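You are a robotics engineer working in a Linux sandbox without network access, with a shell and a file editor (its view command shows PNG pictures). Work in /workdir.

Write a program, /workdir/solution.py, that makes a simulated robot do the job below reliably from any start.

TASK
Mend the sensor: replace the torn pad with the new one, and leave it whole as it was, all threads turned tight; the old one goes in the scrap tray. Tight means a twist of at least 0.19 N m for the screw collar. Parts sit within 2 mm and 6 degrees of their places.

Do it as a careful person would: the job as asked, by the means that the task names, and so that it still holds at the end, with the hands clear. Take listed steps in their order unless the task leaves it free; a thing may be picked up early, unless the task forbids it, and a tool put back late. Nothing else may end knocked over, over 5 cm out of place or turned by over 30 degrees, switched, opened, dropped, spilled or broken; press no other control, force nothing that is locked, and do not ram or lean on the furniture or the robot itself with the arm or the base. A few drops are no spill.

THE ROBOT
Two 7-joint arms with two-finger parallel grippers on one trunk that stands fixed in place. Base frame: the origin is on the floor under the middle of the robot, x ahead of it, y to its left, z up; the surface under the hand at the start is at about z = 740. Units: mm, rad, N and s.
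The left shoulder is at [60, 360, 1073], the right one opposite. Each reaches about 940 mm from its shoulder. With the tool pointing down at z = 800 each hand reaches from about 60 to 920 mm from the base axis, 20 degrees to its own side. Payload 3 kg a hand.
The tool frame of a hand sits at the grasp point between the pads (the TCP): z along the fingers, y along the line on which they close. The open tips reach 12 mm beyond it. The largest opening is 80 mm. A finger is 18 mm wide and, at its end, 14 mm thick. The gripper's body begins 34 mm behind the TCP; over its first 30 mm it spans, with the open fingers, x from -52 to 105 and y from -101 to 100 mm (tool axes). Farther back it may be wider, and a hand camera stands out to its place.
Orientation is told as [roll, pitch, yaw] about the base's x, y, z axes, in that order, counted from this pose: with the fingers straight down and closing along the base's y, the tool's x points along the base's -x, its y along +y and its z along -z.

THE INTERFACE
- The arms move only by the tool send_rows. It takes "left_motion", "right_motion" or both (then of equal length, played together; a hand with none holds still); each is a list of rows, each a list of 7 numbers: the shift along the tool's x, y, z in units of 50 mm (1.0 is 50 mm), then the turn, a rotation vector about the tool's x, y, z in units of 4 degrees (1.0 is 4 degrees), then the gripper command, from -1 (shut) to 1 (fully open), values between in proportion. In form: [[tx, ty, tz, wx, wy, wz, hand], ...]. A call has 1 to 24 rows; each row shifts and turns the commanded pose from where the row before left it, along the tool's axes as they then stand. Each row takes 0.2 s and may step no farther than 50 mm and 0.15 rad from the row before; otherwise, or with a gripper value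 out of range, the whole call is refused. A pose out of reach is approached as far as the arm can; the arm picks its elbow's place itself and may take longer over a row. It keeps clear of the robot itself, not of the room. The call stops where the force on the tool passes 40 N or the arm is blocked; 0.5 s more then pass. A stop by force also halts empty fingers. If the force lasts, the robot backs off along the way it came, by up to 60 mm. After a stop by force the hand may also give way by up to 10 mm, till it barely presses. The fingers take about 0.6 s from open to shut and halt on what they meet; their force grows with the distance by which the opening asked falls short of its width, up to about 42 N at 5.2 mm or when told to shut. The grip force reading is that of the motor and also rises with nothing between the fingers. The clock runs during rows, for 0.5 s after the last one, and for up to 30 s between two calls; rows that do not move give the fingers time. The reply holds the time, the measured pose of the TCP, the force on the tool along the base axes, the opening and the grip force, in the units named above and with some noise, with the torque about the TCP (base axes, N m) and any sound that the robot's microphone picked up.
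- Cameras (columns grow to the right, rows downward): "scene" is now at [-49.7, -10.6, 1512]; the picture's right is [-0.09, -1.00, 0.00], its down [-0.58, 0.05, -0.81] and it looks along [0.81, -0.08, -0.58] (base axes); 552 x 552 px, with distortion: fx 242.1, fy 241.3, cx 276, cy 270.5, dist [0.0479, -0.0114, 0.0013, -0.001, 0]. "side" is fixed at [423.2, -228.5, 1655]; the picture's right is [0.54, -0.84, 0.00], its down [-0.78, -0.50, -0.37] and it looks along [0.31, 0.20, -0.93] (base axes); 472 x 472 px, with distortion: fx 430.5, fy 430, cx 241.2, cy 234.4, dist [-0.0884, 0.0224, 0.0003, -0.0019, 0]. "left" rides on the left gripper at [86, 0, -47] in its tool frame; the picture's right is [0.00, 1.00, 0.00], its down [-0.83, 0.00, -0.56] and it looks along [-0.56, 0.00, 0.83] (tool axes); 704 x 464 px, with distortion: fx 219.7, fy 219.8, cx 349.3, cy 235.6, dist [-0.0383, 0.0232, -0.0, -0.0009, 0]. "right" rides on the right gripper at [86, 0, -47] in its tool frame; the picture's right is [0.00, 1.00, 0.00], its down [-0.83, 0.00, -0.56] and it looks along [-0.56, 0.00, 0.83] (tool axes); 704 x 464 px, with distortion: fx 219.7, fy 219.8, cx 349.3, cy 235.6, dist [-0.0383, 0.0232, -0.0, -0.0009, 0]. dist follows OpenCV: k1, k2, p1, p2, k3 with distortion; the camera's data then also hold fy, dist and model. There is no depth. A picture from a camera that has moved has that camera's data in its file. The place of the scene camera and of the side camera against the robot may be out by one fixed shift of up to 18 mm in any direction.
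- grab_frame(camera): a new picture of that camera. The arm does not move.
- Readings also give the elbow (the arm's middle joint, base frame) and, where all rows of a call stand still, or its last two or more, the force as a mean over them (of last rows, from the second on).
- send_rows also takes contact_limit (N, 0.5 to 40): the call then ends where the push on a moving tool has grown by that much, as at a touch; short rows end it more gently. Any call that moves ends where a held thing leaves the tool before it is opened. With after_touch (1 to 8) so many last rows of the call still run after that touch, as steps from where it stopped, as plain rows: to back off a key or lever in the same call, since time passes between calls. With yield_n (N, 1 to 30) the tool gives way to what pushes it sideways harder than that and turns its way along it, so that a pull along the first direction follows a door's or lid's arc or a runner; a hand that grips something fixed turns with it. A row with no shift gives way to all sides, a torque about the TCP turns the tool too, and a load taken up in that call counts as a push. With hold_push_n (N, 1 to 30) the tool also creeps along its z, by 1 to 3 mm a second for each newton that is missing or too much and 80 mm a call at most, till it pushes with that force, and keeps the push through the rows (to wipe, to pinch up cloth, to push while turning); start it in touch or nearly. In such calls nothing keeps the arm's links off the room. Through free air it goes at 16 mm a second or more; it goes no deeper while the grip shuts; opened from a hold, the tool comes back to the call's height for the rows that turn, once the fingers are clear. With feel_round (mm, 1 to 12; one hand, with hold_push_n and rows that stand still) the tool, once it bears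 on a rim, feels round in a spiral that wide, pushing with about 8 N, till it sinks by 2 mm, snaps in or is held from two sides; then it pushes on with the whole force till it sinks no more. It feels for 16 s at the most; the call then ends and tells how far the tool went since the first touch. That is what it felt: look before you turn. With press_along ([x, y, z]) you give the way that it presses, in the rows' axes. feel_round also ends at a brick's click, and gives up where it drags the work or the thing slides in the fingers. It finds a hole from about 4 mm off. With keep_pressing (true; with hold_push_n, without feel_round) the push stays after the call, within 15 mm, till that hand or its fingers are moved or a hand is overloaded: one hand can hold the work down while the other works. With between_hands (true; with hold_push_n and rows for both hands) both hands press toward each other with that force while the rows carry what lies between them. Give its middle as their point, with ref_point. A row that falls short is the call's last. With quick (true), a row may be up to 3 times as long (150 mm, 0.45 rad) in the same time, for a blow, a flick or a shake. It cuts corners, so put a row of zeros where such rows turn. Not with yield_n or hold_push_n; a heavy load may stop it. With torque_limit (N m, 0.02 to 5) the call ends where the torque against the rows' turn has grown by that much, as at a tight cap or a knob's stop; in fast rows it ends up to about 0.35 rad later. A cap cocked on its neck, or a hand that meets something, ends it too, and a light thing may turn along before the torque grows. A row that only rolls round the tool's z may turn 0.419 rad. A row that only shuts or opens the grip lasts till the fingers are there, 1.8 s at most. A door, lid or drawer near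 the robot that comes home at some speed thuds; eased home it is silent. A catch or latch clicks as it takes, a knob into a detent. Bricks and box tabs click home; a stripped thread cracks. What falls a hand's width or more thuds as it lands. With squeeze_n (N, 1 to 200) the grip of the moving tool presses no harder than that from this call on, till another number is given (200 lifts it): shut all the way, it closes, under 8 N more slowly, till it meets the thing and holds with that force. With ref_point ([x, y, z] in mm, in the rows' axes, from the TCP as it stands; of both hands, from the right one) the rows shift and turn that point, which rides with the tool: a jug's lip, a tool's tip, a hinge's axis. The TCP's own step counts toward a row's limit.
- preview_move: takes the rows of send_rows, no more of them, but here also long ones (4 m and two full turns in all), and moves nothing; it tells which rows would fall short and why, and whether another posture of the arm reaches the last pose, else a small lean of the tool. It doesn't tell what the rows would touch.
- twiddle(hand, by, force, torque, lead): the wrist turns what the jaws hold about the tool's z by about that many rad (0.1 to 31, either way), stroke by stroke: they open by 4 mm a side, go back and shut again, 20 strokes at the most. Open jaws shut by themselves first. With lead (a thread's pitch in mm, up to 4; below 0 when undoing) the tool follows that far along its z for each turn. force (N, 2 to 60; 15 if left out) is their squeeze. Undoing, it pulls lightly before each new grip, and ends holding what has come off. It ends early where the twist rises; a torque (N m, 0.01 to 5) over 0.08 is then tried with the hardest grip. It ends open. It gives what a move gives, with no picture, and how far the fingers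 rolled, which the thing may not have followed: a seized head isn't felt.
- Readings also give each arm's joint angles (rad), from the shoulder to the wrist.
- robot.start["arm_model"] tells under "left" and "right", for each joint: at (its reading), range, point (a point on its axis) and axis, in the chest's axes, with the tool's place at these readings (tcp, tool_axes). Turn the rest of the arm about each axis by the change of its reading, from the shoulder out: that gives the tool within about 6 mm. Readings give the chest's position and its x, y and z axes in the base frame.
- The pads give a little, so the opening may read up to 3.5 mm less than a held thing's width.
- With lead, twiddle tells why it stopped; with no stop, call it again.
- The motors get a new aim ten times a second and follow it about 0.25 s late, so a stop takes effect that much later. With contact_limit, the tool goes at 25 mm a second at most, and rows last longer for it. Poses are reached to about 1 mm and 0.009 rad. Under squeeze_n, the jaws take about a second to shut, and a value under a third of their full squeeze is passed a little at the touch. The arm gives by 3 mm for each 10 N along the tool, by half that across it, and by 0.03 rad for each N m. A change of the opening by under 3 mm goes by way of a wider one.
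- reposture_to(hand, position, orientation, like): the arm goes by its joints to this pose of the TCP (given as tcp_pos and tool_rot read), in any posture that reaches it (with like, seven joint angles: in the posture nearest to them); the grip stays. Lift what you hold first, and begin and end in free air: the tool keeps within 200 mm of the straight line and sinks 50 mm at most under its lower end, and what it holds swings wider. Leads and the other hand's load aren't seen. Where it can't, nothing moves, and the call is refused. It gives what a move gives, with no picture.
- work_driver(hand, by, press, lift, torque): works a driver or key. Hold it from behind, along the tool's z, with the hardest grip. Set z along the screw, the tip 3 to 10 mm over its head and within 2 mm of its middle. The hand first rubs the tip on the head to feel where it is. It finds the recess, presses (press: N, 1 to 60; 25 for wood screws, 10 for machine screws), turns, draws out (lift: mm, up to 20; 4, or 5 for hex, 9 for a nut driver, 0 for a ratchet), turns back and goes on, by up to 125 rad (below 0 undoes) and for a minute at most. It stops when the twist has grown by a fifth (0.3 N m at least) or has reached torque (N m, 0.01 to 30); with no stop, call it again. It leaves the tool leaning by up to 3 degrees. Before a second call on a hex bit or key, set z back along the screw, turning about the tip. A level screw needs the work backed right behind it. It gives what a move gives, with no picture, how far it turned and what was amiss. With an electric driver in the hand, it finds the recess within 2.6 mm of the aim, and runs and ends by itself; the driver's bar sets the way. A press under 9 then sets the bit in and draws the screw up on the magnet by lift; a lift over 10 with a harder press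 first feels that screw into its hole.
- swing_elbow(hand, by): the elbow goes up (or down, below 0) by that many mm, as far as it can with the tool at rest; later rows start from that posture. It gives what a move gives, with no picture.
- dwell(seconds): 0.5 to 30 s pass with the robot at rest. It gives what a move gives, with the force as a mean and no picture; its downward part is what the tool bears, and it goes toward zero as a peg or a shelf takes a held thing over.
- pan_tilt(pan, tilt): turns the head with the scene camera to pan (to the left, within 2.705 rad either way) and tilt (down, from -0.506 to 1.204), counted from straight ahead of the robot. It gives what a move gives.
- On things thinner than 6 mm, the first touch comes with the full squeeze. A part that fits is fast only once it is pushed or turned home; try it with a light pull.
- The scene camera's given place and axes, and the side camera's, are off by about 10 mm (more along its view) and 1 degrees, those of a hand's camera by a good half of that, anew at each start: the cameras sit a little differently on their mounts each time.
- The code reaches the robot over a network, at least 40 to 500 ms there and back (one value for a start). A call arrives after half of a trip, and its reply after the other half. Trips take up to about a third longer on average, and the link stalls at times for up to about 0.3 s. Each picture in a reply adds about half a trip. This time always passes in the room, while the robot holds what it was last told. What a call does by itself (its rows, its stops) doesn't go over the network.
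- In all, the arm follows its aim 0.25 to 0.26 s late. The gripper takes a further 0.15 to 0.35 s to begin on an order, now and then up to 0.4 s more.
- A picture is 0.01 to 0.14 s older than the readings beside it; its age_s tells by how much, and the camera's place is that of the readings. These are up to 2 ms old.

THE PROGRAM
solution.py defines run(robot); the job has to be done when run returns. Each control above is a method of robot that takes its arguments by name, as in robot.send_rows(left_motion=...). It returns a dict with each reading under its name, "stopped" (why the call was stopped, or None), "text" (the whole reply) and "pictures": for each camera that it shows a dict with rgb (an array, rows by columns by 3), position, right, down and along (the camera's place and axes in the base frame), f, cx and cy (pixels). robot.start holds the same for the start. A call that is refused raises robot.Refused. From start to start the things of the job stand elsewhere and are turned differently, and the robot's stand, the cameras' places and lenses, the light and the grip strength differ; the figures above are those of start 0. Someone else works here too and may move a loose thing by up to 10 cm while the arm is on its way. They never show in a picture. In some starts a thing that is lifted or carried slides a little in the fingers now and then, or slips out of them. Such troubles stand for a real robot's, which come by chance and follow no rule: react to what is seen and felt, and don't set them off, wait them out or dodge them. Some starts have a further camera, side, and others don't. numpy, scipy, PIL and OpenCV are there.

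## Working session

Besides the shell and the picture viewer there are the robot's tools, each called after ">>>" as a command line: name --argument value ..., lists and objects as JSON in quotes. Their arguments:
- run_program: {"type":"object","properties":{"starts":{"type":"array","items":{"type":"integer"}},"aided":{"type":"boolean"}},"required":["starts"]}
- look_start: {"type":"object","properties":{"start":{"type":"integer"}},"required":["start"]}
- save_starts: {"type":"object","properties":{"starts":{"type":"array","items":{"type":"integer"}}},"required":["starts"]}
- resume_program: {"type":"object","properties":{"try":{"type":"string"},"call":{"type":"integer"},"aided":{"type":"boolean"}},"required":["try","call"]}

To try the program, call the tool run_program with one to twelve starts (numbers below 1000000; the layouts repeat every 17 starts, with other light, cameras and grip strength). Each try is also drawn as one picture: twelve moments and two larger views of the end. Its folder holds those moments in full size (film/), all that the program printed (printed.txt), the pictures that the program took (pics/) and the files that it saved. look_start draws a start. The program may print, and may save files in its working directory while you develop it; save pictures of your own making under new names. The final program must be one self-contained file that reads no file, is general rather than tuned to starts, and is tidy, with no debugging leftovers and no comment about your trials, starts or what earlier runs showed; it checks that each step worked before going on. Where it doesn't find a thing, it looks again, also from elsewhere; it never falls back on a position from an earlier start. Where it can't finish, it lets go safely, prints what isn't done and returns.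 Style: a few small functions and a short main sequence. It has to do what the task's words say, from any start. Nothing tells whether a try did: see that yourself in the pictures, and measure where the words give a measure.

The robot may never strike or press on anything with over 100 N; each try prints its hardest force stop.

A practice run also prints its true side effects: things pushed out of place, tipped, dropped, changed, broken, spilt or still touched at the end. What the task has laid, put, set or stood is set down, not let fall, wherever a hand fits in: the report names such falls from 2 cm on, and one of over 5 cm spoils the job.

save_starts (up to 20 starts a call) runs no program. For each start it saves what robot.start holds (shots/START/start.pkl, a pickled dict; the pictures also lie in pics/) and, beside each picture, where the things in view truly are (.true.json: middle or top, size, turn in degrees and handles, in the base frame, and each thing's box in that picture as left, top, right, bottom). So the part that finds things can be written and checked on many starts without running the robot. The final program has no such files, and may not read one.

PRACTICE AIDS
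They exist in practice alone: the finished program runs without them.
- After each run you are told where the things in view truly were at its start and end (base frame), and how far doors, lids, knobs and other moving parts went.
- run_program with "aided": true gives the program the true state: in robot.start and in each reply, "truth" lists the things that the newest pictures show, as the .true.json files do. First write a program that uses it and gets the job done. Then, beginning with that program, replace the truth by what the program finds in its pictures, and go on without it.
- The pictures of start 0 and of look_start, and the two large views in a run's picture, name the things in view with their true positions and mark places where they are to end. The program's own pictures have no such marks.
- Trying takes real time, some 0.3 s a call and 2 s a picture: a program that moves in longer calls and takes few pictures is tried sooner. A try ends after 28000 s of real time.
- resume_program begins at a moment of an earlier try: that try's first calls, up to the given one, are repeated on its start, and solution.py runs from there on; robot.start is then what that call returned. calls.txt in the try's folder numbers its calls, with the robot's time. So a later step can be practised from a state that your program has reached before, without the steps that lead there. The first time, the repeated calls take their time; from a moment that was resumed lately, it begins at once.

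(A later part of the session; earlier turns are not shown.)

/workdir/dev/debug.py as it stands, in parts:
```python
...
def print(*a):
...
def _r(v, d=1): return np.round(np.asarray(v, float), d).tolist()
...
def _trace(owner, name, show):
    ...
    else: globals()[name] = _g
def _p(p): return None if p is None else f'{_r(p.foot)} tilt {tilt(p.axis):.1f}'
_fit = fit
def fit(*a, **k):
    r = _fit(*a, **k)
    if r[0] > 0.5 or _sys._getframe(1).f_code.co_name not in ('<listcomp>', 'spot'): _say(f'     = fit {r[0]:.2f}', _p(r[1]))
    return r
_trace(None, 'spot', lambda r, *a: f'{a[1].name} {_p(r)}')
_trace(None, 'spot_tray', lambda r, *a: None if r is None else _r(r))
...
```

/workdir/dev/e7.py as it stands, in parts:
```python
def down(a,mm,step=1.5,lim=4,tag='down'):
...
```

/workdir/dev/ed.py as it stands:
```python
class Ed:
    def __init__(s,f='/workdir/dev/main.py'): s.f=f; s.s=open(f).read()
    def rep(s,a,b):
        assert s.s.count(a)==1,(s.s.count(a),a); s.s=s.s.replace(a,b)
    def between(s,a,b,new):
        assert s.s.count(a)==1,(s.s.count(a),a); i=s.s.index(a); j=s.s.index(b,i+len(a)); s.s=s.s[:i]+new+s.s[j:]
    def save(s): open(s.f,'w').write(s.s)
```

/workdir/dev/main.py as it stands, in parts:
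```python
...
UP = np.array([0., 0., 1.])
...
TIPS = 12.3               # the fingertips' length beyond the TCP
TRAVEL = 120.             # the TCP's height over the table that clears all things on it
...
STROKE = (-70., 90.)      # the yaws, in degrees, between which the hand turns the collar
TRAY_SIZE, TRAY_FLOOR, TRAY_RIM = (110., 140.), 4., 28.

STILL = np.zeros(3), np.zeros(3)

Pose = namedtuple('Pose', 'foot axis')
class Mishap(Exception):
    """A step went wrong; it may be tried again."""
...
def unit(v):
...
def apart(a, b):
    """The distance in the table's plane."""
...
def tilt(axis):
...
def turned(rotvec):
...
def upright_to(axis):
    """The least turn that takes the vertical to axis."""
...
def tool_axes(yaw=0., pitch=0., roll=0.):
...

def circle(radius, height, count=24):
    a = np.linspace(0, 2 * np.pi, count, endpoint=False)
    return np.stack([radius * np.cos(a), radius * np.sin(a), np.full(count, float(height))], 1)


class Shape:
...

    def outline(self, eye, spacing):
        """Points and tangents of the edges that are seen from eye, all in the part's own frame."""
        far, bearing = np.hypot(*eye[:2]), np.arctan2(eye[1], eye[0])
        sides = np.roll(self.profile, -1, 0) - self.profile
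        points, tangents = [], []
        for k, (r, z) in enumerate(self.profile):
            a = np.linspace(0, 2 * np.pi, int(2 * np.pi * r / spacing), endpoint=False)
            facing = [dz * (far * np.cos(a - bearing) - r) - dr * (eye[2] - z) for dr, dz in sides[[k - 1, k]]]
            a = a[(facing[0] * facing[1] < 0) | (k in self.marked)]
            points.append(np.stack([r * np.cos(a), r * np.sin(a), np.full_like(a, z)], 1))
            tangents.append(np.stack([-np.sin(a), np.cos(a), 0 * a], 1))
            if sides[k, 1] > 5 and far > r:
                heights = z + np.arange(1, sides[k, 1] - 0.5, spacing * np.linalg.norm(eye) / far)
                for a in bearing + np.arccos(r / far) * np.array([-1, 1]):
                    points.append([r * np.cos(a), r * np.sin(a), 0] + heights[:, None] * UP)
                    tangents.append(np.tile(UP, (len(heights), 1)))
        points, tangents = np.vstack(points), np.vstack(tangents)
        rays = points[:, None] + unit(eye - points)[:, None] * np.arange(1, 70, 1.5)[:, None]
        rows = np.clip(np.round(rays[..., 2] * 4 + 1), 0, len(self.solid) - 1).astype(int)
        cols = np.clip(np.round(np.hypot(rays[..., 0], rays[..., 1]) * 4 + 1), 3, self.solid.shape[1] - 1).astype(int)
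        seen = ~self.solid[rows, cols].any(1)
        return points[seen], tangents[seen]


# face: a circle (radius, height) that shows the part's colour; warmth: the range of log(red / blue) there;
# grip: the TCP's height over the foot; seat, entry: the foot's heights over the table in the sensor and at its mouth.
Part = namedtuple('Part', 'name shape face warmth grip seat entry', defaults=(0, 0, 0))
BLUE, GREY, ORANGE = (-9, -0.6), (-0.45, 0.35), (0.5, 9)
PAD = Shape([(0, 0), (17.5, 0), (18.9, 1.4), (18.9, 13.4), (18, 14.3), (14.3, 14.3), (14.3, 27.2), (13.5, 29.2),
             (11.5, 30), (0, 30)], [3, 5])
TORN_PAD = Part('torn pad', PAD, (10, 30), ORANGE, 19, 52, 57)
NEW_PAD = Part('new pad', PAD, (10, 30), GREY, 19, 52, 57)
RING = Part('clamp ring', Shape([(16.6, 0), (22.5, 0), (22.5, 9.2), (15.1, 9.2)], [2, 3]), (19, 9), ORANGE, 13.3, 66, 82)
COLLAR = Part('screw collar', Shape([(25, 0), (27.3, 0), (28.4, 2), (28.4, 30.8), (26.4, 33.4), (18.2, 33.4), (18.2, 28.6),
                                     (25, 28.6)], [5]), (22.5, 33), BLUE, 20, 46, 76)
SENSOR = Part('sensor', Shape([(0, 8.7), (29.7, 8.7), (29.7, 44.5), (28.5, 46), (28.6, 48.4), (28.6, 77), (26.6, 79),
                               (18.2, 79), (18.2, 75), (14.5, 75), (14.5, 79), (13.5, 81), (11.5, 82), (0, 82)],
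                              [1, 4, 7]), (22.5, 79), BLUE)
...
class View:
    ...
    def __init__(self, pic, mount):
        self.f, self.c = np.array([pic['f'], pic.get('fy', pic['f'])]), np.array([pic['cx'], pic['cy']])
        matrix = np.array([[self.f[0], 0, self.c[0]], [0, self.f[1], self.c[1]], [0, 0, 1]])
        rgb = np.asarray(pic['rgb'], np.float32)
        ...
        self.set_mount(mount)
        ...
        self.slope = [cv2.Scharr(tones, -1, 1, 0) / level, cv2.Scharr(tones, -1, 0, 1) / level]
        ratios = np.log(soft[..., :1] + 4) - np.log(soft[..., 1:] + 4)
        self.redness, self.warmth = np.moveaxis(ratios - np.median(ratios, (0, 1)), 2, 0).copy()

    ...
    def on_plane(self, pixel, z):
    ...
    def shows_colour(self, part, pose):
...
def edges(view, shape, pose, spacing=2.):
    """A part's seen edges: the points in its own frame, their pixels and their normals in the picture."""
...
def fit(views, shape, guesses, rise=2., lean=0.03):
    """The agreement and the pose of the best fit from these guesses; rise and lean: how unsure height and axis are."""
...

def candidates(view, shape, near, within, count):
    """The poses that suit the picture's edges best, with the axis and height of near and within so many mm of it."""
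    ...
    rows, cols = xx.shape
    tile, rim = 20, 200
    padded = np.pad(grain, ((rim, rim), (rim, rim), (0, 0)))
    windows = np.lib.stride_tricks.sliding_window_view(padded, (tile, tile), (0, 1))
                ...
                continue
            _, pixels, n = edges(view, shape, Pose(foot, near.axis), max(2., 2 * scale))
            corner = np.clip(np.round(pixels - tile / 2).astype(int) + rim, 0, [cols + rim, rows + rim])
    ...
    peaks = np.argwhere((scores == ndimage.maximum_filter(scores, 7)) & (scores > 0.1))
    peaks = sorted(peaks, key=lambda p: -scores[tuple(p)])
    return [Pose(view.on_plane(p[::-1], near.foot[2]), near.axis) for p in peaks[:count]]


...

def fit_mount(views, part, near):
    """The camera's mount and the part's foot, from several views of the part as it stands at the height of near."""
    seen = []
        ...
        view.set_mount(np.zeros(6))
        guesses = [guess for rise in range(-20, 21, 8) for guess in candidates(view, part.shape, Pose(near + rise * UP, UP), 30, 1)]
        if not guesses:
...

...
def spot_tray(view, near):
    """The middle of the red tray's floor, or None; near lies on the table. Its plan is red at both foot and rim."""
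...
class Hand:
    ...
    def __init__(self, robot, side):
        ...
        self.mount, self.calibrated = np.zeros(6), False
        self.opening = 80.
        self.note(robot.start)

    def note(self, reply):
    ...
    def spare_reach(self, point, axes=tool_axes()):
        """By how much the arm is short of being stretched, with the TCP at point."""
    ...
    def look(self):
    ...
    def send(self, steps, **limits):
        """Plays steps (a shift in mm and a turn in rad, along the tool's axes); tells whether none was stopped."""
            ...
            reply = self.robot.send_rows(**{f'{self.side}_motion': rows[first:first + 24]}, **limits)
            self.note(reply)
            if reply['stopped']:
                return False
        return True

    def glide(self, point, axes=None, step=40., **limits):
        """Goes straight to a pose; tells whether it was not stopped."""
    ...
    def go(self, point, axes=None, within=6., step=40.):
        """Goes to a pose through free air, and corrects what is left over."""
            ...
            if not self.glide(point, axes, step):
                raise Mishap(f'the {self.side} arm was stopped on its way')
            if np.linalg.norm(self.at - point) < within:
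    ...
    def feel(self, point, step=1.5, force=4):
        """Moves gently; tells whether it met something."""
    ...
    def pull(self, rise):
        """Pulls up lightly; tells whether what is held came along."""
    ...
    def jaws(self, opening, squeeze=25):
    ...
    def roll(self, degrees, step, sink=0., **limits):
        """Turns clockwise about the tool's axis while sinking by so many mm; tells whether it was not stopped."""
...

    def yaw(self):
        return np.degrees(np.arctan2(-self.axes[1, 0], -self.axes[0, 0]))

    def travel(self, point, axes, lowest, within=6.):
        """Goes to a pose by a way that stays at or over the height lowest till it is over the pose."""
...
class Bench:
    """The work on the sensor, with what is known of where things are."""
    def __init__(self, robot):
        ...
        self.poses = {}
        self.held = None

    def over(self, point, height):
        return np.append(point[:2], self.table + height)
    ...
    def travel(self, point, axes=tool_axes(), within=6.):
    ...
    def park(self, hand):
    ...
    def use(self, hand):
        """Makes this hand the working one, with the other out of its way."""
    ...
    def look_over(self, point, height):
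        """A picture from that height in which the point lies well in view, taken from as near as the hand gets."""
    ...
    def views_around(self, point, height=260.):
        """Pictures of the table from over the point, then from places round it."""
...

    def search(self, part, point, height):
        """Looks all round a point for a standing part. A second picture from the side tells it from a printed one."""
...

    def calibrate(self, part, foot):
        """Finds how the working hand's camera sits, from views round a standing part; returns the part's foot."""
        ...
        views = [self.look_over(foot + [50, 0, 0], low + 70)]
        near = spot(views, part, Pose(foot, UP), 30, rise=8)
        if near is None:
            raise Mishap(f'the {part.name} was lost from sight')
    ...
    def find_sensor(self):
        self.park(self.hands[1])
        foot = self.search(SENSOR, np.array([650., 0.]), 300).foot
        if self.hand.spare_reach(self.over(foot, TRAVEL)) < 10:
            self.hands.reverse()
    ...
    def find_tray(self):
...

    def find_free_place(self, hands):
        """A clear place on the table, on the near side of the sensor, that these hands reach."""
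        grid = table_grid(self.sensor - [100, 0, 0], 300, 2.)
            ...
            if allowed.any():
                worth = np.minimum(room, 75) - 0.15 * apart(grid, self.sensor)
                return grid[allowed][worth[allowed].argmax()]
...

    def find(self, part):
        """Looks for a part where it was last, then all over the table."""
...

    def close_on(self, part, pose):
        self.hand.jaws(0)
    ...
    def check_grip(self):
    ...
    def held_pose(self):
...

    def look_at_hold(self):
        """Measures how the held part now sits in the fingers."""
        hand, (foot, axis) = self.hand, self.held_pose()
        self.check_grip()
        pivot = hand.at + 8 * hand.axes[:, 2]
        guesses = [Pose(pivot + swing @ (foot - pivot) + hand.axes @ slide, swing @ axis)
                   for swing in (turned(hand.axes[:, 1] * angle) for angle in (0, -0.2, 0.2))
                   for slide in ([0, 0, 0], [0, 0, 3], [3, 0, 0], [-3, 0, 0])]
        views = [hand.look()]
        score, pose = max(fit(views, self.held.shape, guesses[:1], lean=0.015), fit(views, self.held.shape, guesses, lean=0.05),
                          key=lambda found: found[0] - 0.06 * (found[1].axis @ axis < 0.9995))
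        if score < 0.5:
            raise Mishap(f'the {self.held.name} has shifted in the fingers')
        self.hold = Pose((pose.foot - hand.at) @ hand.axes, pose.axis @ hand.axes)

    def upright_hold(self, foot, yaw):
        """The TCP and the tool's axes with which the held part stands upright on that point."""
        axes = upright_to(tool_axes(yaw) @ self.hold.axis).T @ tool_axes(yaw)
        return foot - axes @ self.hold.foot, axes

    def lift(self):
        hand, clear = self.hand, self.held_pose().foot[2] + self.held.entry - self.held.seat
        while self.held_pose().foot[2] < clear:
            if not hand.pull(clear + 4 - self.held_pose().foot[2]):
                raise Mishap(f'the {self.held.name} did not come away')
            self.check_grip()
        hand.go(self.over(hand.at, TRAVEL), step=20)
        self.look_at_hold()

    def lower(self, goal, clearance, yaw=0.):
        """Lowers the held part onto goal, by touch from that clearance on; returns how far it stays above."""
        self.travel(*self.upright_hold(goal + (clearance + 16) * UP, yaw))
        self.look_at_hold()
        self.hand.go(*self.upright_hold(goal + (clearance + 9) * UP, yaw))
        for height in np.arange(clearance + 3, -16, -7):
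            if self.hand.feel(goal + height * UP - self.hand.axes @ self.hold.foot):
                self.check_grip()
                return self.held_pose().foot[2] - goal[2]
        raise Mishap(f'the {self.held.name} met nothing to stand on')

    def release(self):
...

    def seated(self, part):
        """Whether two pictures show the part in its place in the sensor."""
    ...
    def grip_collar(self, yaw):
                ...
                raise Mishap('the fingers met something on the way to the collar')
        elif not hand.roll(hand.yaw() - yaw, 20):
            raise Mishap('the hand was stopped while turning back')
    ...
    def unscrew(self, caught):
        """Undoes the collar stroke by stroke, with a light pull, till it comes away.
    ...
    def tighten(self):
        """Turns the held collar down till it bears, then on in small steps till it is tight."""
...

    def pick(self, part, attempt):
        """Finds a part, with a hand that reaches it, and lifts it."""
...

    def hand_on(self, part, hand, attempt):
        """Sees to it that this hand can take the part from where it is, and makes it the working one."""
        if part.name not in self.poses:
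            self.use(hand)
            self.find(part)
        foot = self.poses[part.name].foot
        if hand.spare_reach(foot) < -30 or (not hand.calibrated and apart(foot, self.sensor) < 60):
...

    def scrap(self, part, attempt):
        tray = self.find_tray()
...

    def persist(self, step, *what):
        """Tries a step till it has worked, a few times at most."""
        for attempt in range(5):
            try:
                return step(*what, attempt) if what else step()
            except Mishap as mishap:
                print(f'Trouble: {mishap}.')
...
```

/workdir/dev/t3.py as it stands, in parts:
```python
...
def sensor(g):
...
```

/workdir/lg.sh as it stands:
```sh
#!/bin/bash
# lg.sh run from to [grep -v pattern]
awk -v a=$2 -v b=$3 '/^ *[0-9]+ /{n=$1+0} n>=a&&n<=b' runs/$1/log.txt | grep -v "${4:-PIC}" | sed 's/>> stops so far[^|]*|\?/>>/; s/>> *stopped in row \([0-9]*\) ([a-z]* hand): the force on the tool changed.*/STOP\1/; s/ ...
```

```bash
cd /workdir && cp dev/main.py dev/main_016.py && python3 - <<'E'
import sys; sys.path.insert(0,'dev')
from ed import Ed
e=Ed()
e.rep("""TRAY_SIZE, TRAY_FLOOR, TRAY_RIM = (110., 140.), 4., 28.
""","""TRAY_SIZE, TRAY_FLOOR, TRAY_RIM = (110., 140.), 4., 28.
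PALM = np.array([[x, y, -34.] for x in (-52, 105) for y in (-101, 101)])    # its corners, in the tool's axes
""")
e.rep("""def circle(radius""","""def yaw_of(axes):
    return np.degrees(np.arctan2(-axes[0, 1], axes[1, 1]))


def circle(radius""")
e.rep("""    def outline(self, eye, spacing):""","""    def flipped(self, pose):
        return Pose(pose.foot + self.height * pose.axis, -pose.axis)

    def lowest(self, pose):
        \"\"\"The height of the part's lowest point.\"\"\"
        return pose.foot[2] + (self.profile @ [-np.hypot(*pose.axis[:2]), pose.axis[2]]).min()

    def resting(self, point, axis):
        \"\"\"The pose with that axis in which the part rests on the point.\"\"\"
        pose = Pose(point - self.height / 2 * axis, axis)
        return Pose(pose.foot + (point[2] - self.lowest(pose)) * UP, axis)

    def outline(self, eye, spacing):""")
e.between("# face: a circle","BLUE, GREY","""# face: a circle (radius, height) that shows the part's colour; warmth: the range of log(red / blue) there;
# waist, grip: the heights over the foot where the fingers bear and where the TCP then is;
# seat, entry: the foot's heights over the table in the sensor and at its mouth.
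Part = namedtuple('Part', 'name shape face warmth waist grip seat entry', defaults=(0, 0, 0, 0))
""")
e.rep("PAD, (10, 30), ORANGE, 19, 52, 57)","PAD, (16, 14), ORANGE, 10, 19, 52, 57)")
e.rep("PAD, (10, 30), GREY, 19, 52, 57)","PAD, (16, 14), GREY, 10, 19, 52, 57)")
e.rep("(19, 9), ORANGE, 13.3, 66, 82)","(19, 9), ORANGE, 5, 13.3, 66, 82)")
e.rep("BLUE, 20, 46, 76)","BLUE, 17, 20, 46, 76)")
e.rep("""        ratios = np.log(soft""","""        gx, gy = self.slope
        xx, yy, xy = (cv2.GaussianBlur((a * b).sum(2), (0, 0), 0.8) for a, b in ((gx, gx), (gy, gy), (gx, gy)))
        self.grain = np.dstack([xx - yy, 2 * xy]) / (xx + yy + 0.015 ** 2)[..., None]
        ratios = np.log(soft""")
e.between("def candidates(","    tile, rim = 20","""def candidates(view, part, near, within, count):
    \"\"\"The poses that suit the picture best, with the axis and height of near and within so many mm of it.\"\"\"
    rows, cols = view.warmth.shape
""")
e.rep("np.pad(grain, ","np.pad(view.grain, ")
e.rep("_, pixels, n = edges(view, shape, Pose(foot, near.axis)","_, pixels, n = edges(view, part.shape, Pose(foot, near.axis)")
e.between("    peaks = sorted(peaks","def fit_mount","""    poses = [Pose(view.on_plane(p[::-1], near.foot[2]), near.axis) for p in sorted(peaks, key=lambda p: -scores[tuple(p)])]
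    return [pose for pose in poses[:40] if view.shows_colour(part, pose)][:count]


def spot(views, part, guesses, rise=2., lean=0.03):
    \"\"\"The best fit from these guesses if all the pictures show the part there, else None.\"\"\"
    fits = [fit(views, part.shape, [guess], rise, lean) for guess in guesses]
    fits = [(score, pose) for score, pose in fits if score > 0.6 and views[0].shows_colour(part, pose)]
    return max(fits, key=lambda found: found[0] + 0.03 * found[1].axis[2])[1] if fits else None


""")
e.rep("candidates(view, part.shape, Pose(near + rise * UP, UP), 30, 1)","candidates(view, part, Pose(near + rise * UP, UP), 30, 1)")
e.rep("""    def yaw(self):
        return np.degrees(np.arctan2(-self.axes[1, 0], -self.axes[0, 0]))

""","")
e.rep("hand.roll(hand.yaw() - yaw, 20)","hand.roll(yaw_of(hand.axes) - yaw, 20)")
e.rep("""            self.note(reply)
            if reply['stopped']:
""","""            self.note(reply)
            self.stopped = reply['stopped']
            if self.stopped:
""")
e.rep("self.opening = 80.\n        self.note","self.opening, self.stopped = 80., None\n        self.note")
e.rep("raise Mishap(f'the {self.side} arm was stopped on its way')","raise Mishap(self.stopped)")
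e.between("    def search(self","    def calibrate(self",'''    def guesses(self, view, part, last, within, fallen):
        """Poses that the part may have in a view: as it last was or standing, and after a fall in any other way."""
        ground = self.over(last.foot, 0)
        places = [(last, 30), (Pose(ground, UP), within)]
        if fallen:
            places += [(part.shape.resting(ground, axis), within) for axis in (-UP, *circle(1, 0, 12))]
            places += [(Pose(self.seat(part) + rise * UP, UP), 15) for rise in (0, 4, 8, 12, 20)]
            places += [(Pose(self.seat(part) + rise * UP, unit(lean)), 15) for rise in (6, 14, 26) for lean in circle(1, 2.5, 6)]
        others = [pose.foot for name, pose in self.poses.items() if name != part.name and apart(pose.foot, self.sensor) > 15]
        return [guess for near, spread in places for guess in candidates(view, part, near, spread, 5)
                if all(apart(guess.foot, other) > 25 for other in others)]

    def search(self, part, last, views, within, fallen=False):
        """The part's pose from the first view that shows it. A second picture from the side tells it from a printed one."""
        hand = self.hand
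        for view in views:
            hand.go(hand.at + [0, np.copysign(0.3 * (hand.at[2] - self.table) + 15, hand.shoulder[1] - hand.at[1]), 0])
            rise, lean = (4, 0.15) if fallen else (2, 0.03)
            pose = spot([view, hand.look()], part, self.guesses(view, part, last, within, fallen), rise if hand.calibrated else 8, lean)
            if pose is not None:
                return pose
        return None

''')
e.rep("""        near = spot(views, part, Pose(foot, UP), 30, rise=8)
""","""        near = spot(views, part, candidates(views[0], part, Pose(foot, UP), 30, 5), rise=8)
""")
e.rep("""        foot = self.search(SENSOR, np.array([650., 0.]), 300).foot
""","""        middle = self.over([650., 0.], 0)
        pose = self.search(SENSOR, Pose(middle, UP), self.views_around(middle, 300), 500)
        if pose is None:
            raise Mishap('the sensor was not found')
        foot = pose.foot
""")
e.rep("""    def find_free_place(self, hands):
        \"\"\"A clear place on the table, on the near side of the sensor, that these hands reach.\"\"\"""",
"""    def find_free_place(self, hands, wanted=75):
        \"\"\"A clear place on the table, on the near side of the sensor, that these hands reach; wanted: its radius.\"\"\"""")
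e.rep("np.minimum(room, 75) - 0.15","np.minimum(room, wanted) - 0.15")
e.between("    def find(self, part):","    def close_on(self",'''    def find(self, part, fallen=False):
        """Looks for a part closely where it was last, then all over the table."""
        last = self.poses.get(part.name)
        pose = last and self.search(part, last, [self.look_over(last.foot + [40, 0, 0], TRAVEL)], 110 if fallen else 30, fallen)
        last = last or Pose(self.sensor - [0, 60, 0], UP)
        pose = pose or self.search(part, last, self.views_around(last.foot, 220), 300 if fallen else 500, fallen)
        if pose is None:
            raise Mishap(f'the {part.name} was not found')
        self.poses[part.name] = pose
        return pose

    def grip_poses(self, part, pose, attempt):
        """TCPs and tool axes that put the fingers round a part, the straightest first; each attempt favours another yaw."""
        end = pose.axis if pose.axis[2] > -0.7 else -pose.axis
        end = UP if tilt(end) < 6 else end
        options = []
        for side in circle(1, 0):
            across = unit(side - (side @ end) * end + 1e-6)
            for pitch in (0, -7, 7, -14, 14, -21, 21, 28, 35, 45, 55, -70, 70):
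                axes = np.stack([np.cross(end, across), across, -end], 1) @ turned([0, np.radians(pitch), 0])
                point = pose.foot + part.waist * pose.axis - axes[:, 2] * (part.grip - part.waist if abs(pitch) < 15 else 3)
                tips = point[2] + TIPS * axes[2, 2] - 9 * abs(axes[2, 0])
                point[2] += max(0, part.shape.lowest(pose) + part.grip - TIPS - tips)
                if -85 < yaw_of(axes) < 121 and axes[2, 2] < -0.6:
                    options.append((abs(yaw_of(axes) - (0, 45, -45, 90)[attempt % 4]) + 8 * abs(pitch), point, axes))
        return [option[1:] for option in sorted(options, key=lambda option: option[0])]

    def approach(self, part, pose, attempt):
        """The first grip pose that the arm reaches with the gripper clear of the table and the sensor."""
        stack = [p for p in (COLLAR, RING, TORN_PAD, NEW_PAD)
                 if p.name in self.poses and apart(self.poses[p.name].foot, self.sensor) < 15]
        rims = np.vstack([circle(30, height) for height in (12, 24, 35, 46)] + [circle(23, 57)]
                         + [circle(p.shape.radius, p.seat + p.shape.height) for p in stack])
        for point, axes in self.grip_poses(part, pose, attempt):
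            x, y, z = ((rims + self.sensor - point) @ axes).T
            at_palm = (x > -56) & (x < 109) & (np.abs(y) < 105) & (z < -32)
            at_fingers = (np.abs(x) < 12) & (np.abs(y) < part.shape.radius + 28) & (z < TIPS) & (part not in stack)
            over_table = (point + PALM @ axes.T)[:, 2].min() > self.table + 4 + 10 * max(attempt - 2, 0)
            if over_table and self.hand.spare_reach(point, axes) > 0 and not (at_palm | at_fingers).any():
                return point, axes
        raise Mishap(f'the gripper cannot get at the {part.name}')

    def grasp(self, part, attempt):
        """Takes hold of a part that was just found, looking again on the way down."""
        hand, pose = self.hand, self.poses[part.name]
        point, axes = self.approach(part, pose, attempt)
        hand.jaws(min(80., 2 * part.shape.radius + 22))
        self.travel(point + (34 if tilt(-axes[:, 2]) < 15 else 60) * UP, axes)
        views = []
        for height in (5, 0):
            views.append(hand.look())
            score, seen = fit(views, part.shape, [pose] + [part.shape.flipped(pose)] * (attempt > 0), rise=0.5 + min(attempt, 1))
            shift = seen.foot - pose.foot + part.shape.height / 2 * (seen.axis - pose.axis)
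            if score < 0.55 or np.linalg.norm(shift) > 6:
                raise Mishap(f'the {part.name} is no longer where it was seen')
            if apart(seen.foot, self.sensor) < 4:
                shift[2] += max(0, self.seat(part)[2] - seen.foot[2])
            point, pose = point + shift, Pose(pose.foot + shift, pose.axis) if seen.axis @ pose.axis > 0 else seen
            if hand.feel(point + height * UP, step=3) and hand.at[2] > point[2] + height + 2.5:
                raise Mishap(f'the fingers met something on the way to the {part.name}')
        if abs(hand.at[2] - point[2]) > 0.8:
            hand.feel(np.append(hand.at[:2], point[2]))
        self.close_on(part, pose)

''')
e.between("    def look_at_hold(self):","    def seated(self",'''    def look_at_hold(self):
        """Measures how the held part now sits in the fingers."""
        hand, shape, (foot, axis) = self.hand, self.held.shape, self.held_pose()
        self.check_grip()
        slid = [Pose(foot + hand.axes @ [x, 0, z], axis) for x in (0, -4, 4) for z in (0, 4, 8)]
        swung = [Pose(hand.at + swing @ (pose.foot - hand.at), swing @ axis)
                 for pose in slid for swing in (turned(hand.axes[:, 1] * angle) for angle in (-0.2, 0.2))]
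        views = [hand.look()]
        straight, askew = fit(views, shape, slid, lean=0.015), fit(views, shape, swung, lean=0.05)
        score, pose = askew if askew[0] > straight[0] + 0.1 else straight
        if score < 0.5:
            raise Mishap(f'the {self.held.name} has shifted in the fingers')
        self.hold = Pose((pose.foot - hand.at) @ hand.axes, pose.axis @ hand.axes)

    def standing_hold(self, point, yaw):
        """The TCP and the tool's axes with which the held part rests on that point, as nearly on end as the palm allows."""
        end = self.hold.axis * -np.sign(self.hold.axis[2])
        turn = -Rotation.from_matrix(upright_to(tool_axes(yaw) @ end)).as_rotvec()
        most = np.radians(45 if end[0] < 0 else 22)
        axes = turned(turn * most / max(np.linalg.norm(turn), most)) @ tool_axes(yaw)
        return self.held.shape.resting(point, axes @ self.hold.axis).foot - axes @ self.hold.foot, axes

    def lift(self):
        hand, clear = self.hand, self.hand.at[2] + self.held.entry - self.held.seat
        while hand.at[2] < clear:
            if not hand.pull(clear + 4 - hand.at[2]):
                raise Mishap(f'the {self.held.name} did not come away')
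            self.check_grip()
        hand.go(self.over(hand.at, TRAVEL), step=20)
        self.check_grip()

    def lower(self, goal, clearance, yaw=0.):
        """Lowers the held part onto goal, by touch from that clearance on; returns how far it stays above."""
        point, axes = self.standing_hold(goal, yaw)
        self.travel(point + (clearance + 9) * UP, axes)
        for height in np.arange(clearance + 3, -16, -7):
            if self.hand.feel(point + height * UP):
                self.check_grip()
                return self.hand.at[2] - point[2]
        raise Mishap(f'the {self.held.name} met nothing to stand on')

    def release(self):
        hand, part = self.hand, self.held
        self.poses[part.name], self.held = self.held_pose(), None
        hand.jaws(min(80., hand.width + 16))
        hand.go(self.over(hand.at, TRAVEL), step=20)

    def set_down(self, place, clearance=8):
        if self.lower(place, clearance) > 10:
            raise Mishap(f'the {self.held.name} met something on its way down')
        self.release()

    def let_go(self):
        """After a mishap: sets down what is still held, opens the fingers and rises."""
        hand = self.hand
        hand.send([STILL] * 2)
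        if self.held is not None:
            if hand.width > 5:
                hand.feel(self.over(hand.at, TIPS - 3), step=3)
            foot = self.held_pose().foot
            foot = self.seat(self.held) if apart(foot, self.sensor) < 20 else self.over(foot, 0)
            self.poses[self.held.name], self.held = Pose(foot, UP), None
        hand.jaws(min(80., max(hand.width + 16, 60.)))
        hand.glide(np.append(hand.at[:2], max(hand.at[2], self.table + TRAVEL)), step=20)

    def turn_over(self):
        """Passes the held part to the other hand, which takes it by its other end."""
        part, giver, taker = self.held, self.hand, self.hands[self.hand is self.hands[0]]
        places = {hand: self.over([480, 0.2 * hand.shoulder[1]], 280) for hand in self.hands}
        try:
            for hand in (giver, taker):
                side = np.sign(hand.shoulder[1])
                hand.travel(places[hand], tool_axes(0, 45 * side, -90 * side), self.table + 280)
            pose = self.held_pose()
            taker.jaws(min(80., 2 * part.shape.radius + 22))
            taker.go(pose.foot + (part.grip + 40) * pose.axis, within=1.5)
            if taker.feel(pose.foot + part.grip * pose.axis, step=3):
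                raise Mishap('the fingers met something between the hands')
            self.hand = taker
            self.close_on(part, pose)
            giver.jaws(80)
        finally:
            for hand in (taker, giver):
                hand.glide(hand.at - 110 * hand.axes[:, 2], step=20)
            self.park(giver if self.hand is taker else taker)
            self.travel(self.hand.at)
        self.check_grip()

''')
e.between("    def pick(self","    def hand_on(self",'''    def take(self, part, attempt):
        """Finds a part, with a hand that reaches it, and lifts it."""
        pose = self.find(part, attempt > 0)
        if self.hand.spare_reach(pose.foot) < -30:
            self.use(min(self.hands, key=lambda hand: apart(pose.foot, hand.shoulder)))
            pose = self.find(part, attempt > 0)
        if not self.hand.calibrated:
            self.poses[part.name] = Pose(self.calibrate(part, self.over(pose.foot, 0)), UP)
        rise = pose.foot[2] - self.seat(part)[2]
        if part is COLLAR and apart(pose.foot, self.sensor) < 4 and rise < 7 and tilt(pose.axis) < 8:
            self.unscrew(caught=rise > 2.5)
        else:
            self.grasp(part, attempt)
        self.lift()

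    def pick(self, part, attempt):
        """Lifts a part by its top. One that can only be taken askew or upside down is first stood on the table."""
        for _ in range(4):
            hand = self.hand
            self.take(part, attempt)
            if self.hold.axis[2] < -0.95:
                return
            place = self.find_free_place(self.hands, 120)
            if self.hold.axis[2] > 0.95:
                self.turn_over()
            self.set_down(place, 30)
            self.use(hand)
            attempt = 4
        raise Mishap(f'the {part.name} could not be stood up')

    def set_aside(self, part, attempt, hands=None):
        self.pick(part, attempt) if False else None
        place = self.find_free_place(hands or [self.hand])
        self.pick(part, attempt)
        self.set_down(place)

''')
e.rep("        self.pick(part, attempt) if False else None\n","")
e.rep("""            self.use(hand)
            self.find(part)
""","""            self.use(hand)
            self.find(part, attempt > 0)
""")
e.between("    def scrap(self","    def persist(self",'''    def in_tray(self, part, fallen):
        pose = self.find(part, fallen)
        tray = spot_tray(self.look_over(pose.foot + [32, 0, 0], 160), self.sensor)
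        return tray is not None and apart(pose.foot, tray) < 50

    def scrap(self, part, attempt):
        if attempt and self.in_tray(part, True):
            return
        tray = self.find_tray()
        self.hand_on(part, next((hand for hand in self.hands if hand.spare_reach(tray) > 10), self.hands[1]), attempt)
        self.pick(part, attempt)
        for _ in range(3):
            seen = spot_tray(self.look_over(tray + [32, 0, 0], 160), self.sensor)
            tray, before = self.find_tray() if seen is None else seen, tray
            if apart(tray, before) < 20:
                break
        self.set_down(tray, 20)
        if not self.in_tray(part, False):
            raise Mishap(f'the {part.name} is not seen in the tray')

    def put_on(self, part, attempt):
        self.hand_on(part, self.hands[0], attempt)
        self.pick(part, attempt)
        seat, depth = self.seat(part), part.entry - part.seat
        yaw, play = (STROKE[1], 6.5) if part is COLLAR else (0, 2)
        for _ in range(3):
            self.travel(*self.standing_hold(seat + (depth + 16) * UP, yaw))
            self.look_at_hold()
            if self.lower(seat, depth, yaw) > play:
                self.hand.send([STILL] * 2, hold_push_n=5, feel_round=3)
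            if self.held_pose().foot[2] < seat[2] + play:
                break
        if part is COLLAR:
            self.tighten()
        self.release()
        if not self.seated(part):
            raise Mishap(f'the {part.name} does not sit in its place')

''')
e.save()
E
python3 -c "
import sys; sys.path.insert(0,'dev')
import main" && wc -l dev/main.py
```

```text
873 dev/main.py
```

```bash
cd /workdir && python3 - <<'E'
import sys,re; sys.path.insert(0,'dev')
from ed import Ed
e=Ed()
e.rep("45 if end[0] < 0 else 22","45 if end[0] > 0 else 22")
e.rep("(0, -7, 7, -14, 14, -21, 21, 28, 35, 45, 55, -70, 70)","(0, -7, 7, -14, 14, -21, 21, 28, 35, 45, -45, -55, 69, -75)")
e.rep("""        self.held = None

    def over""","""        self.held, self.hold = None, None    # the part in the working hand, and its pose in the tool's axes
        self.attempt, self.fallen = 0, False    # of the present step; whether its part may have fallen

    def over""")
e.rep("def guesses(self, view, part, last, within, fallen):","def guesses(self, view, part, last, within):")
e.rep("        if fallen:\n","        if self.fallen and part is not SENSOR:\n")
e.rep("def search(self, part, last, views, within, fallen=False):","def search(self, part, last, views, within):")
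e.rep("(4, 0.15) if fallen else","(4, 0.15) if self.fallen else")
e.rep("self.guesses(view, part, last, within, fallen)","self.guesses(view, part, last, within)")
e.rep("def find(self, part, fallen=False):","def find(self, part):")
e.rep("110 if fallen else 30, fallen)","110 if self.fallen else 30)")
e.rep("300 if fallen else 500, fallen)","500)")
e.s=e.s.replace("self.find(part, attempt > 0)","self.find(part)")
e.rep("def in_tray(self, part, fallen):\n        pose = self.find(part, fallen)","def in_tray(self, part):\n        pose = self.find(part)")
e.rep("if attempt and self.in_tray(part, True):","if self.fallen and self.in_tray(part):")
e.rep("self.in_tray(part, False)","self.in_tray(part)")
e.rep("            attempt = 4\n","            self.fallen = True\n")
e.rep("(0, 45, -45, 90)[attempt % 4]","(0, 45, -45, 90)[self.attempt % 4]")
e.rep("max(attempt - 2, 0)","max(self.attempt - 2, 0)")
e.rep("* (attempt > 0), rise=0.5 + min(attempt, 1))","* self.fallen, rise=0.5 + self.fallen)")
e.rep("""        for attempt in range(5):
            try:
                return step(*what, attempt) if what else step()
""","""        for self.attempt in range(6):
            self.fallen = self.attempt > 0
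            try:
                return step(*what)
""")
e.s=e.s.replace(", attempt)",")").replace(", attempt, ",", ")
e.rep("""            if apart(seen.foot, self.sensor) < 4:
                shift[2] += max(0, self.seat(part)[2] - seen.foot[2])
            point, pose = point + shift, Pose(pose.foot + shift, pose.axis) if seen.axis @ pose.axis > 0 else seen
""","""            sunk = max(0, self.seat(part)[2] - seen.foot[2]) * UP * (apart(seen.foot, self.sensor) < 4)
            point, pose = point + shift + sunk, Pose(seen.foot + sunk, seen.axis)
""")
e.rep("""            if taker.feel(pose.foot + part.grip * pose.axis, step=3):
                raise Mishap('the fingers met something between the hands')
            self.hand = taker
""","""            if not taker.feel(pose.foot + part.grip * pose.axis, step=3):
                taker.jaws(0)
            if abs(taker.width - giver.width) > 3:
                taker.jaws(80)
                raise Mishap(f'the other hand did not get the {part.name}')
            self.hand = taker
""")
e.s=e.s.replace("0.2 * hand.shoulder[1]], 280)","0.2 * hand.shoulder[1]], 240)").replace("self.table + 280)","self.table + 240)")
e.save()
d=Ed('/workdir/dev/debug.py')
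d.rep("_trace(None, 'spot', lambda r, *a: f'{a[1].name} {_p(r)}')","_trace(None, 'spot', lambda r, *a: f'{a[1].name} {len(a[2])} {_p(r)}')")
d.rep("if r[0] > 0.5 or","if r[0] > 0.62 or")
d.rep("f'{_r(p.foot)} tilt {tilt(p.axis):.1f}'","f'{_r(p.foot)} tilt {tilt(p.axis):.1f}' + (f' dir {np.degrees(np.arctan2(p.axis[1], p.axis[0])):.0f}' if 8 < tilt(p.axis) < 172 else '')")
d.save()
E
grep -n "attempt" dev/main.py
cat > dev/test_flip.py <<'E'

def _run(robot):
    b = Bench(robot)
    b.persist(b.find_sensor)
    part = NEW_PAD
    b.pick(part)
    place = b.find_free_place(b.hands, 120)
    b.turn_over()
    b.set_down(place, 30)
    b.use(b.hands[0]); b.fallen = True
    print('TEST upside down now')
    b.pick(part)
    print('TEST picked; now lay it')
    place = b.find_free_place(b.hands, 120)
    b.travel(b.over(place, 120), tool_axes(40, 80))
    b.hand.feel(b.over(place, 60), step=4)
    b.hand.jaws(80); b.hand.send([STILL]*5); b.held = None
    b.hand.go(b.over(place, 150)); b.travel(b.over(place, 150))
    b.poses[part.name] = Pose(place, UP)
    b.pick(part)
    print('TEST picked again')
E
cat dev/main.py dev/debug.py dev/test_flip.py > solution.py
```

```text
423:        self.attempt, self.fallen = 0, False    # of the present step; whether its part may have fallen
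552:        """TCPs and tool axes that put the fingers round a part, the straightest first; each attempt favours another yaw."""
564:                    options.append((abs(yaw_of(axes) - (0, 45, -45, 90)[self.attempt % 4]) + 8 * abs(pitch), point, axes))
577:            over_table = (point + PALM @ axes.T)[:, 2].min() > self.table + 4 + 10 * max(self.attempt - 2, 0)
850:        for self.attempt in range(6):
851:            self.fallen = self.attempt > 0
```

>>> run_program --starts '[3]' --aided true

```text
start 3: the program crashed; ended at 53 s after 27 calls; force stops 0; side effects: none; picture: runs/017_start3/film.png
truly, at the start (base frame, mm): new pad middle [521.0, -44.0, 755.0], turned -67.0 degrees; clamp ring middle [670.0, -50.0, 810.0], turned -90.0 degrees; screw collar middle [670.0, -50.0, 802.0], turned -90.0 degrees; torn pad middle [670.0, -50.0, 807.0], turned -90.0 degrees; scrap top [671.0, 227.0, 744.0], turned -107.0 degrees; cradle bracket middle [430.0, -110.0, 760.0], turned 91.0 degrees; spares dish middle [688.0, -260.0, 747.0], turned -92.0 degrees; scrap tray middle [671.0, 227.0, 754.0], turned -107.0 degrees
truly, at the end (base frame, mm): new pad middle [519.0, -120.0, 755.0], turned -68.0 degrees; clamp ring middle [670.0, -50.0, 810.0], turned -90.0 degrees; screw collar middle [670.0, -50.0, 802.0], turned -90.0 degrees; torn pad middle [670.0, -50.0, 807.0], turned -90.0 degrees; scrap top [671.0, 227.0, 744.0], turned -107.0 degrees; cradle bracket middle [430.0, -110.0, 760.0], turned 91.0 degrees; spares dish middle [688.0, -260.0, 747.0], turned -92.0 degrees; scrap tray middle [671.0, 227.0, 754.0], turned -107.0 degrees; touch sensor leaflet middle [899.0, 2.0, 873.0], turned -87.0 degrees
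Traceback (most recent call last):
  File "solution.py", line 938, in run
    try: _run(_Spy(robot))
         ~~~~^^^^^^^^^^^^^
  File "solution.py", line 946, in _run
    b.pick(part)
    ~~~~~~^^^^^^
  File "solution.py", line 784, in pick
    self.take(part)
    ~~~~~~~~~^^^^^^
  File "solution.py", line 777, in take
    self.grasp(part)
    ~~~~~~~~~~^^^^^^
  File "solution.py", line 594, in grasp
    raise Mishap(f'the {part.name} is no longer where it was seen')
<run_path>.Mishap: the new pad is no longer where it was seen
```

```bash
cd /workdir && ls runs | tail -3 && sed -i 's/    b.pick(part)/    b.persist(_pick, part)/; s/    part = NEW_PAD/    part = NEW_PAD; seen = []\n    def _pick(part):\n        b.fallen = b.fallen or bool(seen); b.pick(part); seen.append(1)/' dev/test_flip.py && cat dev/test_flip.py && cat dev/main.py dev/debug.py dev/test_flip.py > solution.py && python3 -m py_compile solution.py
```

```text
016_start27
016_start28
017_start3

def _run(robot):
    b = Bench(robot)
    b.persist(b.find_sensor)
    part = NEW_PAD; seen = []
    def _pick(part):
        b.fallen = b.fallen or bool(seen); b.pick(part); seen.append(1)
    b.persist(_pick, part)
    place = b.find_free_place(b.hands, 120)
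    b.turn_over()
    b.set_down(place, 30)
    b.use(b.hands[0]); b.fallen = True
    print('TEST upside down now')
    b.persist(_pick, part)
    print('TEST picked; now lay it')
    place = b.find_free_place(b.hands, 120)
    b.travel(b.over(place, 120), tool_axes(40, 80))
    b.hand.feel(b.over(place, 60), step=4)
    b.hand.jaws(80); b.hand.send([STILL]*5); b.held = None
    b.hand.go(b.over(place, 150)); b.travel(b.over(place, 150))
    b.poses[part.name] = Pose(place, UP)
    b.persist(_pick, part)
    print('TEST picked again')
```

>>> run_program --starts '[3]' --aided true

```text
start 3: the program crashed; ended at 131 s after 58 calls; force stops 1, the hardest at 40 N; side effects: ts gel is still touched; picture: runs/018_start3/film.png
truly, at the start (base frame, mm): new pad middle [521.0, -44.0, 755.0], turned -67.0 degrees; clamp ring middle [670.0, -50.0, 810.0], turned -90.0 degrees; screw collar middle [670.0, -50.0, 802.0], turned -90.0 degrees; torn pad middle [670.0, -50.0, 807.0], turned -90.0 degrees; scrap top [671.0, 227.0, 744.0], turned -107.0 degrees; cradle bracket middle [430.0, -110.0, 760.0], turned 91.0 degrees; spares dish middle [688.0, -260.0, 747.0], turned -92.0 degrees; scrap tray middle [671.0, 227.0, 754.0], turned -107.0 degrees
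truly, at the end (base frame, mm): new pad middle [480.0, -196.0, 985.0], turned -102.0 degrees; clamp ring middle [670.0, -50.0, 810.0], turned -90.0 degrees; screw collar middle [670.0, -50.0, 802.0], turned -90.0 degrees; torn pad middle [670.0, -50.0, 807.0], turned -90.0 degrees; scrap top [671.0, 227.0, 744.0], turned -107.0 degrees; cradle bracket middle [430.0, -110.0, 760.0], turned 91.0 degrees; spares dish middle [688.0, -260.0, 747.0], turned -92.0 degrees; scrap tray middle [671.0, 227.0, 754.0], turned -107.0 degrees
Trouble: the new pad is no longer where it was seen.
Traceback (most recent call last):
  File "solution.py", line 938, in run
    try: _run(_Spy(robot))
         ~~~~^^^^^^^^^^^^^
  File "solution.py", line 950, in _run
    b.turn_over()
    ~~~~~~~~~~~^^
  File "solution.py", line 692, in turn_over
    taker.go(pose.foot + (part.grip + 40) * pose.axis, within=1.5)
    ~~~~~~~~^^^^^^^^^^^^^^^^^^^^^^^^^^^^^^^^^^^^^^^^^^^^^^^^^^^^^^
  File "solution.py", line 380, in go
    raise Mishap(self.stopped)
<run_path>.Mishap: stopped in row 2 (left hand): the force on the tool passed its limit at 40 N (the readings are from after the stop); the commanded pose is now the measured one
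```

```bash
cd /workdir && ./lg.sh 018_start3 40 60 | cut -c1-260
```

```text
     = fit 0.82 [521.6,-43.3,739.5] tilt 2.2
 41 90s pick>take>grasp>feel R[519.7,-41.6,761.4] r[0.1,0.2,44.8] F[-1,-0,0] T0.04 w59.9 
     = fit 0.80 [520.9,-43.6,740] tilt 0.7
 43 92s pick>take>grasp>feel R[520.8,-44.1,759.2] r[0.1,0.2,44.8] F[0,0,0] T0.0 w59.9 
 44 94s pick>take>grasp>close_on>jaws R[520.8,-44.1,759.2] r[0.1,0.2,44.8] F[1,0,-0] T-0.02 w36.7 
 45 97s pick>take>lift>pull>feel R[520.8,-44.5,768.4] r[0.1,0.2,44.8] F[0,0,-0] T0.02 w36.7 
   * new pad[521,-44,764]t0
 46 99s pick>take>lift>go R[519.4,-46.9,859.4] r[0.1,0,44.9] F[-0,1,0] T-0.03 w36.6 
   * new pad[520,-46,855]t0
 47 101s find_free_place>go R[506.9,-49.7,1001.8] r[0.2,-0.1,0.1] F[0,-0,-0] T0.02 w36.6 
   * new pad[507,-49,997]t0
     = find_free_place [499.6,106,739.8]
 49 106s turn_over>go R[481.1,-71.8,977] r[89.8,-44.8,-0.1] F[0,0,0] T-0.03 w36.6 
   * new pad[481,-67,977]t90
 50 110s turn_over>go L[478.6,70.3,981.5] r[-89.7,45.1,0.3] F[-1,0,1] T-0.01 w80.0 
 51 112s turn_over>jaws L[478.5,70.3,981.5] r[-89.7,45.1,0.2] F[0,-0,1] T-0.03 w65.2 
 52 115s turn_over>go L[485.7,-100.2,975.4] r[-89.5,45.2,0.9] F[-1,26,1] T-0.05 w60.0 
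   * new pad[485,-81,976]t90
 53 116s turn_over>go L[484.4,-104.1,975.4] r[-89.1,45.1,1.6] F[5,35,-2] T-0.09 w60.0 
   * new pad[484,-85,976]t91
 54 118s turn_over>go L[480.7,-111.9,976.6] r[-89.4,45.1,0.8] F[1,0,-2] T-0.01 w60.0 >> stopped in row 2 (left hand): the force on the tool passed its limit at 40 N (the readings are from after the stop); the commanded p
   * new pad[482,-94,977]t90
 55 120s turn_over L[479.6,-1.3,978] r[-89.3,45.1,1] F[-1,-0,1] T0.01 w60.0 
 56 122s turn_over R[481.3,-196,978.7] r[89.8,-44.7,-0.5] F[0,-0,-1] T0.0 w36.8 
   * new pad[481,-204,978]t90
 57 126s turn_over>park>go L[429.5,412.5,1060.9] r[0,0.2,0] F[-1,1,-1] T0.02 w60.0 
 58 130s turn_over>go R[480.9,-195.4,977.1] r[0.1,-0.1,0.3] F[0,-0,-0] T0.01 w36.7 
   * new pad[480,-196,985]t2
Traceback (most recent call last):
  File "solution.py",line 938,in run
    try: _run(_Spy(robot))
         ~~~~^^^^^^^^^^^^^
  File "solution.py",line 950,in _run
    b.turn_over()
    ~~~~~~~~~~~^^
  File "solution.py",line 692,in turn_over
    taker.go(pose.foot + (part.grip + 40) * pose.axis,within=1.5)
    ~~~~~~~~^^^^^^^^^^^^^^^^^^^^^^^^^^^^^^^^^^^^^^^^^^^^^^^^^^^^^^
  File "solution.py",line 380,in go
    raise Mishap(self.stopped)
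<run_path>.Mishap: stopped in row 2 (left hand): the force on the tool passed its limit at 40 N (the readings are from after the stop); the commanded pose is now the measured one
```

```bash
cd /workdir && sed -i 's/^    b.turn_over()/    b.hold = part.shape.flipped(b.hold)\n    b.turn_over()/' dev/test_flip.py && cat dev/main.py dev/debug.py dev/test_flip.py > solution.py
```

```text
(no output)
```

>>> run_program --starts '[3,5]' --aided true

```text
start 3: the program crashed; ended at 284 s after 120 calls; force stops 0; side effects: ts gel is still touched; picture: runs/019_start3/film.png
truly, at the start (base frame, mm): new pad middle [521.0, -44.0, 755.0], turned -67.0 degrees; clamp ring middle [670.0, -50.0, 810.0], turned -90.0 degrees; screw collar middle [670.0, -50.0, 802.0], turned -90.0 degrees; torn pad middle [670.0, -50.0, 807.0], turned -90.0 degrees; scrap top [671.0, 227.0, 744.0], turned -107.0 degrees; cradle bracket middle [430.0, -110.0, 760.0], turned 91.0 degrees; spares dish middle [688.0, -260.0, 747.0], turned -92.0 degrees; scrap tray middle [671.0, 227.0, 754.0], turned -107.0 degrees
truly, at the end (base frame, mm): new pad middle [489.0, 63.0, 904.0], turned -48.0 degrees; clamp ring middle [670.0, -50.0, 810.0], turned -90.0 degrees; screw collar middle [670.0, -50.0, 802.0], turned -90.0 degrees; torn pad middle [670.0, -50.0, 807.0], turned -90.0 degrees; scrap top [671.0, 227.0, 744.0], turned -107.0 degrees; cradle bracket middle [430.0, -110.0, 760.0], turned 91.0 degrees; scrap tray middle [671.0, 227.0, 754.0], turned -107.0 degrees; touch sensor leaflet middle [899.0, 2.0, 873.0], turned -87.0 degrees; spares dish middle [688.0, -260.0, 747.0], turned -92.0 degrees
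TEST upside down now
TEST picked; now lay it
Traceback (most recent call last):
  File "solution.py", line 938, in run
    try: _run(_Spy(robot))
         ~~~~^^^^^^^^^^^^^
  File "solution.py", line 958, in _run
    b.travel(b.over(place, 120), tool_axes(40, 80))
    ~~~~~~~~^^^^^^^^^^^^^^^^^^^^^^^^^^^^^^^^^^^^^^^
  File "solution.py", line 432, in travel
    self.hand.travel(point, axes, self.table + TRAVEL, within)
    ~~~~~~~~~~~~~~~~^^^^^^^^^^^^^^^^^^^^^^^^^^^^^^^^^^^^^^^^^^
  File "solution.py", line 411, in travel
    self.go(point, axes, within)
    ~~~~~~~^^^^^^^^^^^^^^^^^^^^^
  File "solution.py", line 384, in go
    raise Mishap(f'the {self.side} arm fell short of its aim')
<run_path>.Mishap: the right arm fell short of its aim

start 5: the program crashed; ended at 312 s after 130 calls; force stops 0; side effects: ts gel is still touched; picture: runs/019_start5/film.png
truly, at the start (base frame, mm): new pad middle [571.0, -419.0, 755.0], turned -170.0 degrees; clamp ring middle [720.0, -150.0, 810.0], turned -90.0 degrees; screw collar middle [720.0, -150.0, 802.0], turned -90.0 degrees; torn pad middle [720.0, -150.0, 807.0], turned -90.0 degrees; scrap top [622.0, -36.0, 744.0], turned -117.0 degrees; spares dish middle [669.0, -284.0, 747.0], turned -99.0 degrees; cradle bracket middle [480.0, -210.0, 760.0], turned 91.0 degrees; scrap tray middle [622.0, -36.0, 754.0], turned -117.0 degrees
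truly, at the end (base frame, mm): new pad middle [504.0, 4.0, 887.0], turned 153.0 degrees; clamp ring middle [720.0, -150.0, 810.0], turned -90.0 degrees; screw collar middle [720.0, -150.0, 802.0], turned -90.0 degrees; torn pad middle [720.0, -150.0, 807.0], turned -90.0 degrees; scrap top [622.0, -36.0, 744.0], turned -117.0 degrees; scrap tray middle [622.0, -36.0, 754.0], turned -117.0 degrees; cradle bracket middle [480.0, -210.0, 760.0], turned 91.0 degrees; spares dish middle [669.0, -284.0, 747.0], turned -99.0 degrees
Trouble: the new pad is no longer where it was seen.
TEST upside down now
TEST picked; now lay it
Traceback (most recent call last):
  File "solution.py", line 938, in run
    try: _run(_Spy(robot))
         ~~~~^^^^^^^^^^^^^
  File "solution.py", line 958, in _run
    b.travel(b.over(place, 120), tool_axes(40, 80))
    ~~~~~~~~^^^^^^^^^^^^^^^^^^^^^^^^^^^^^^^^^^^^^^^
  File "solution.py", line 432, in travel
    self.hand.travel(point, axes, self.table + TRAVEL, within)
    ~~~~~~~~~~~~~~~~^^^^^^^^^^^^^^^^^^^^^^^^^^^^^^^^^^^^^^^^^^
  File "solution.py", line 411, in travel
    self.go(point, axes, within)
    ~~~~~~~^^^^^^^^^^^^^^^^^^^^^
  File "solution.py", line 384, in go
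    raise Mishap(f'the {self.side} arm fell short of its aim')
<run_path>.Mishap: the right arm fell short of its aim
```

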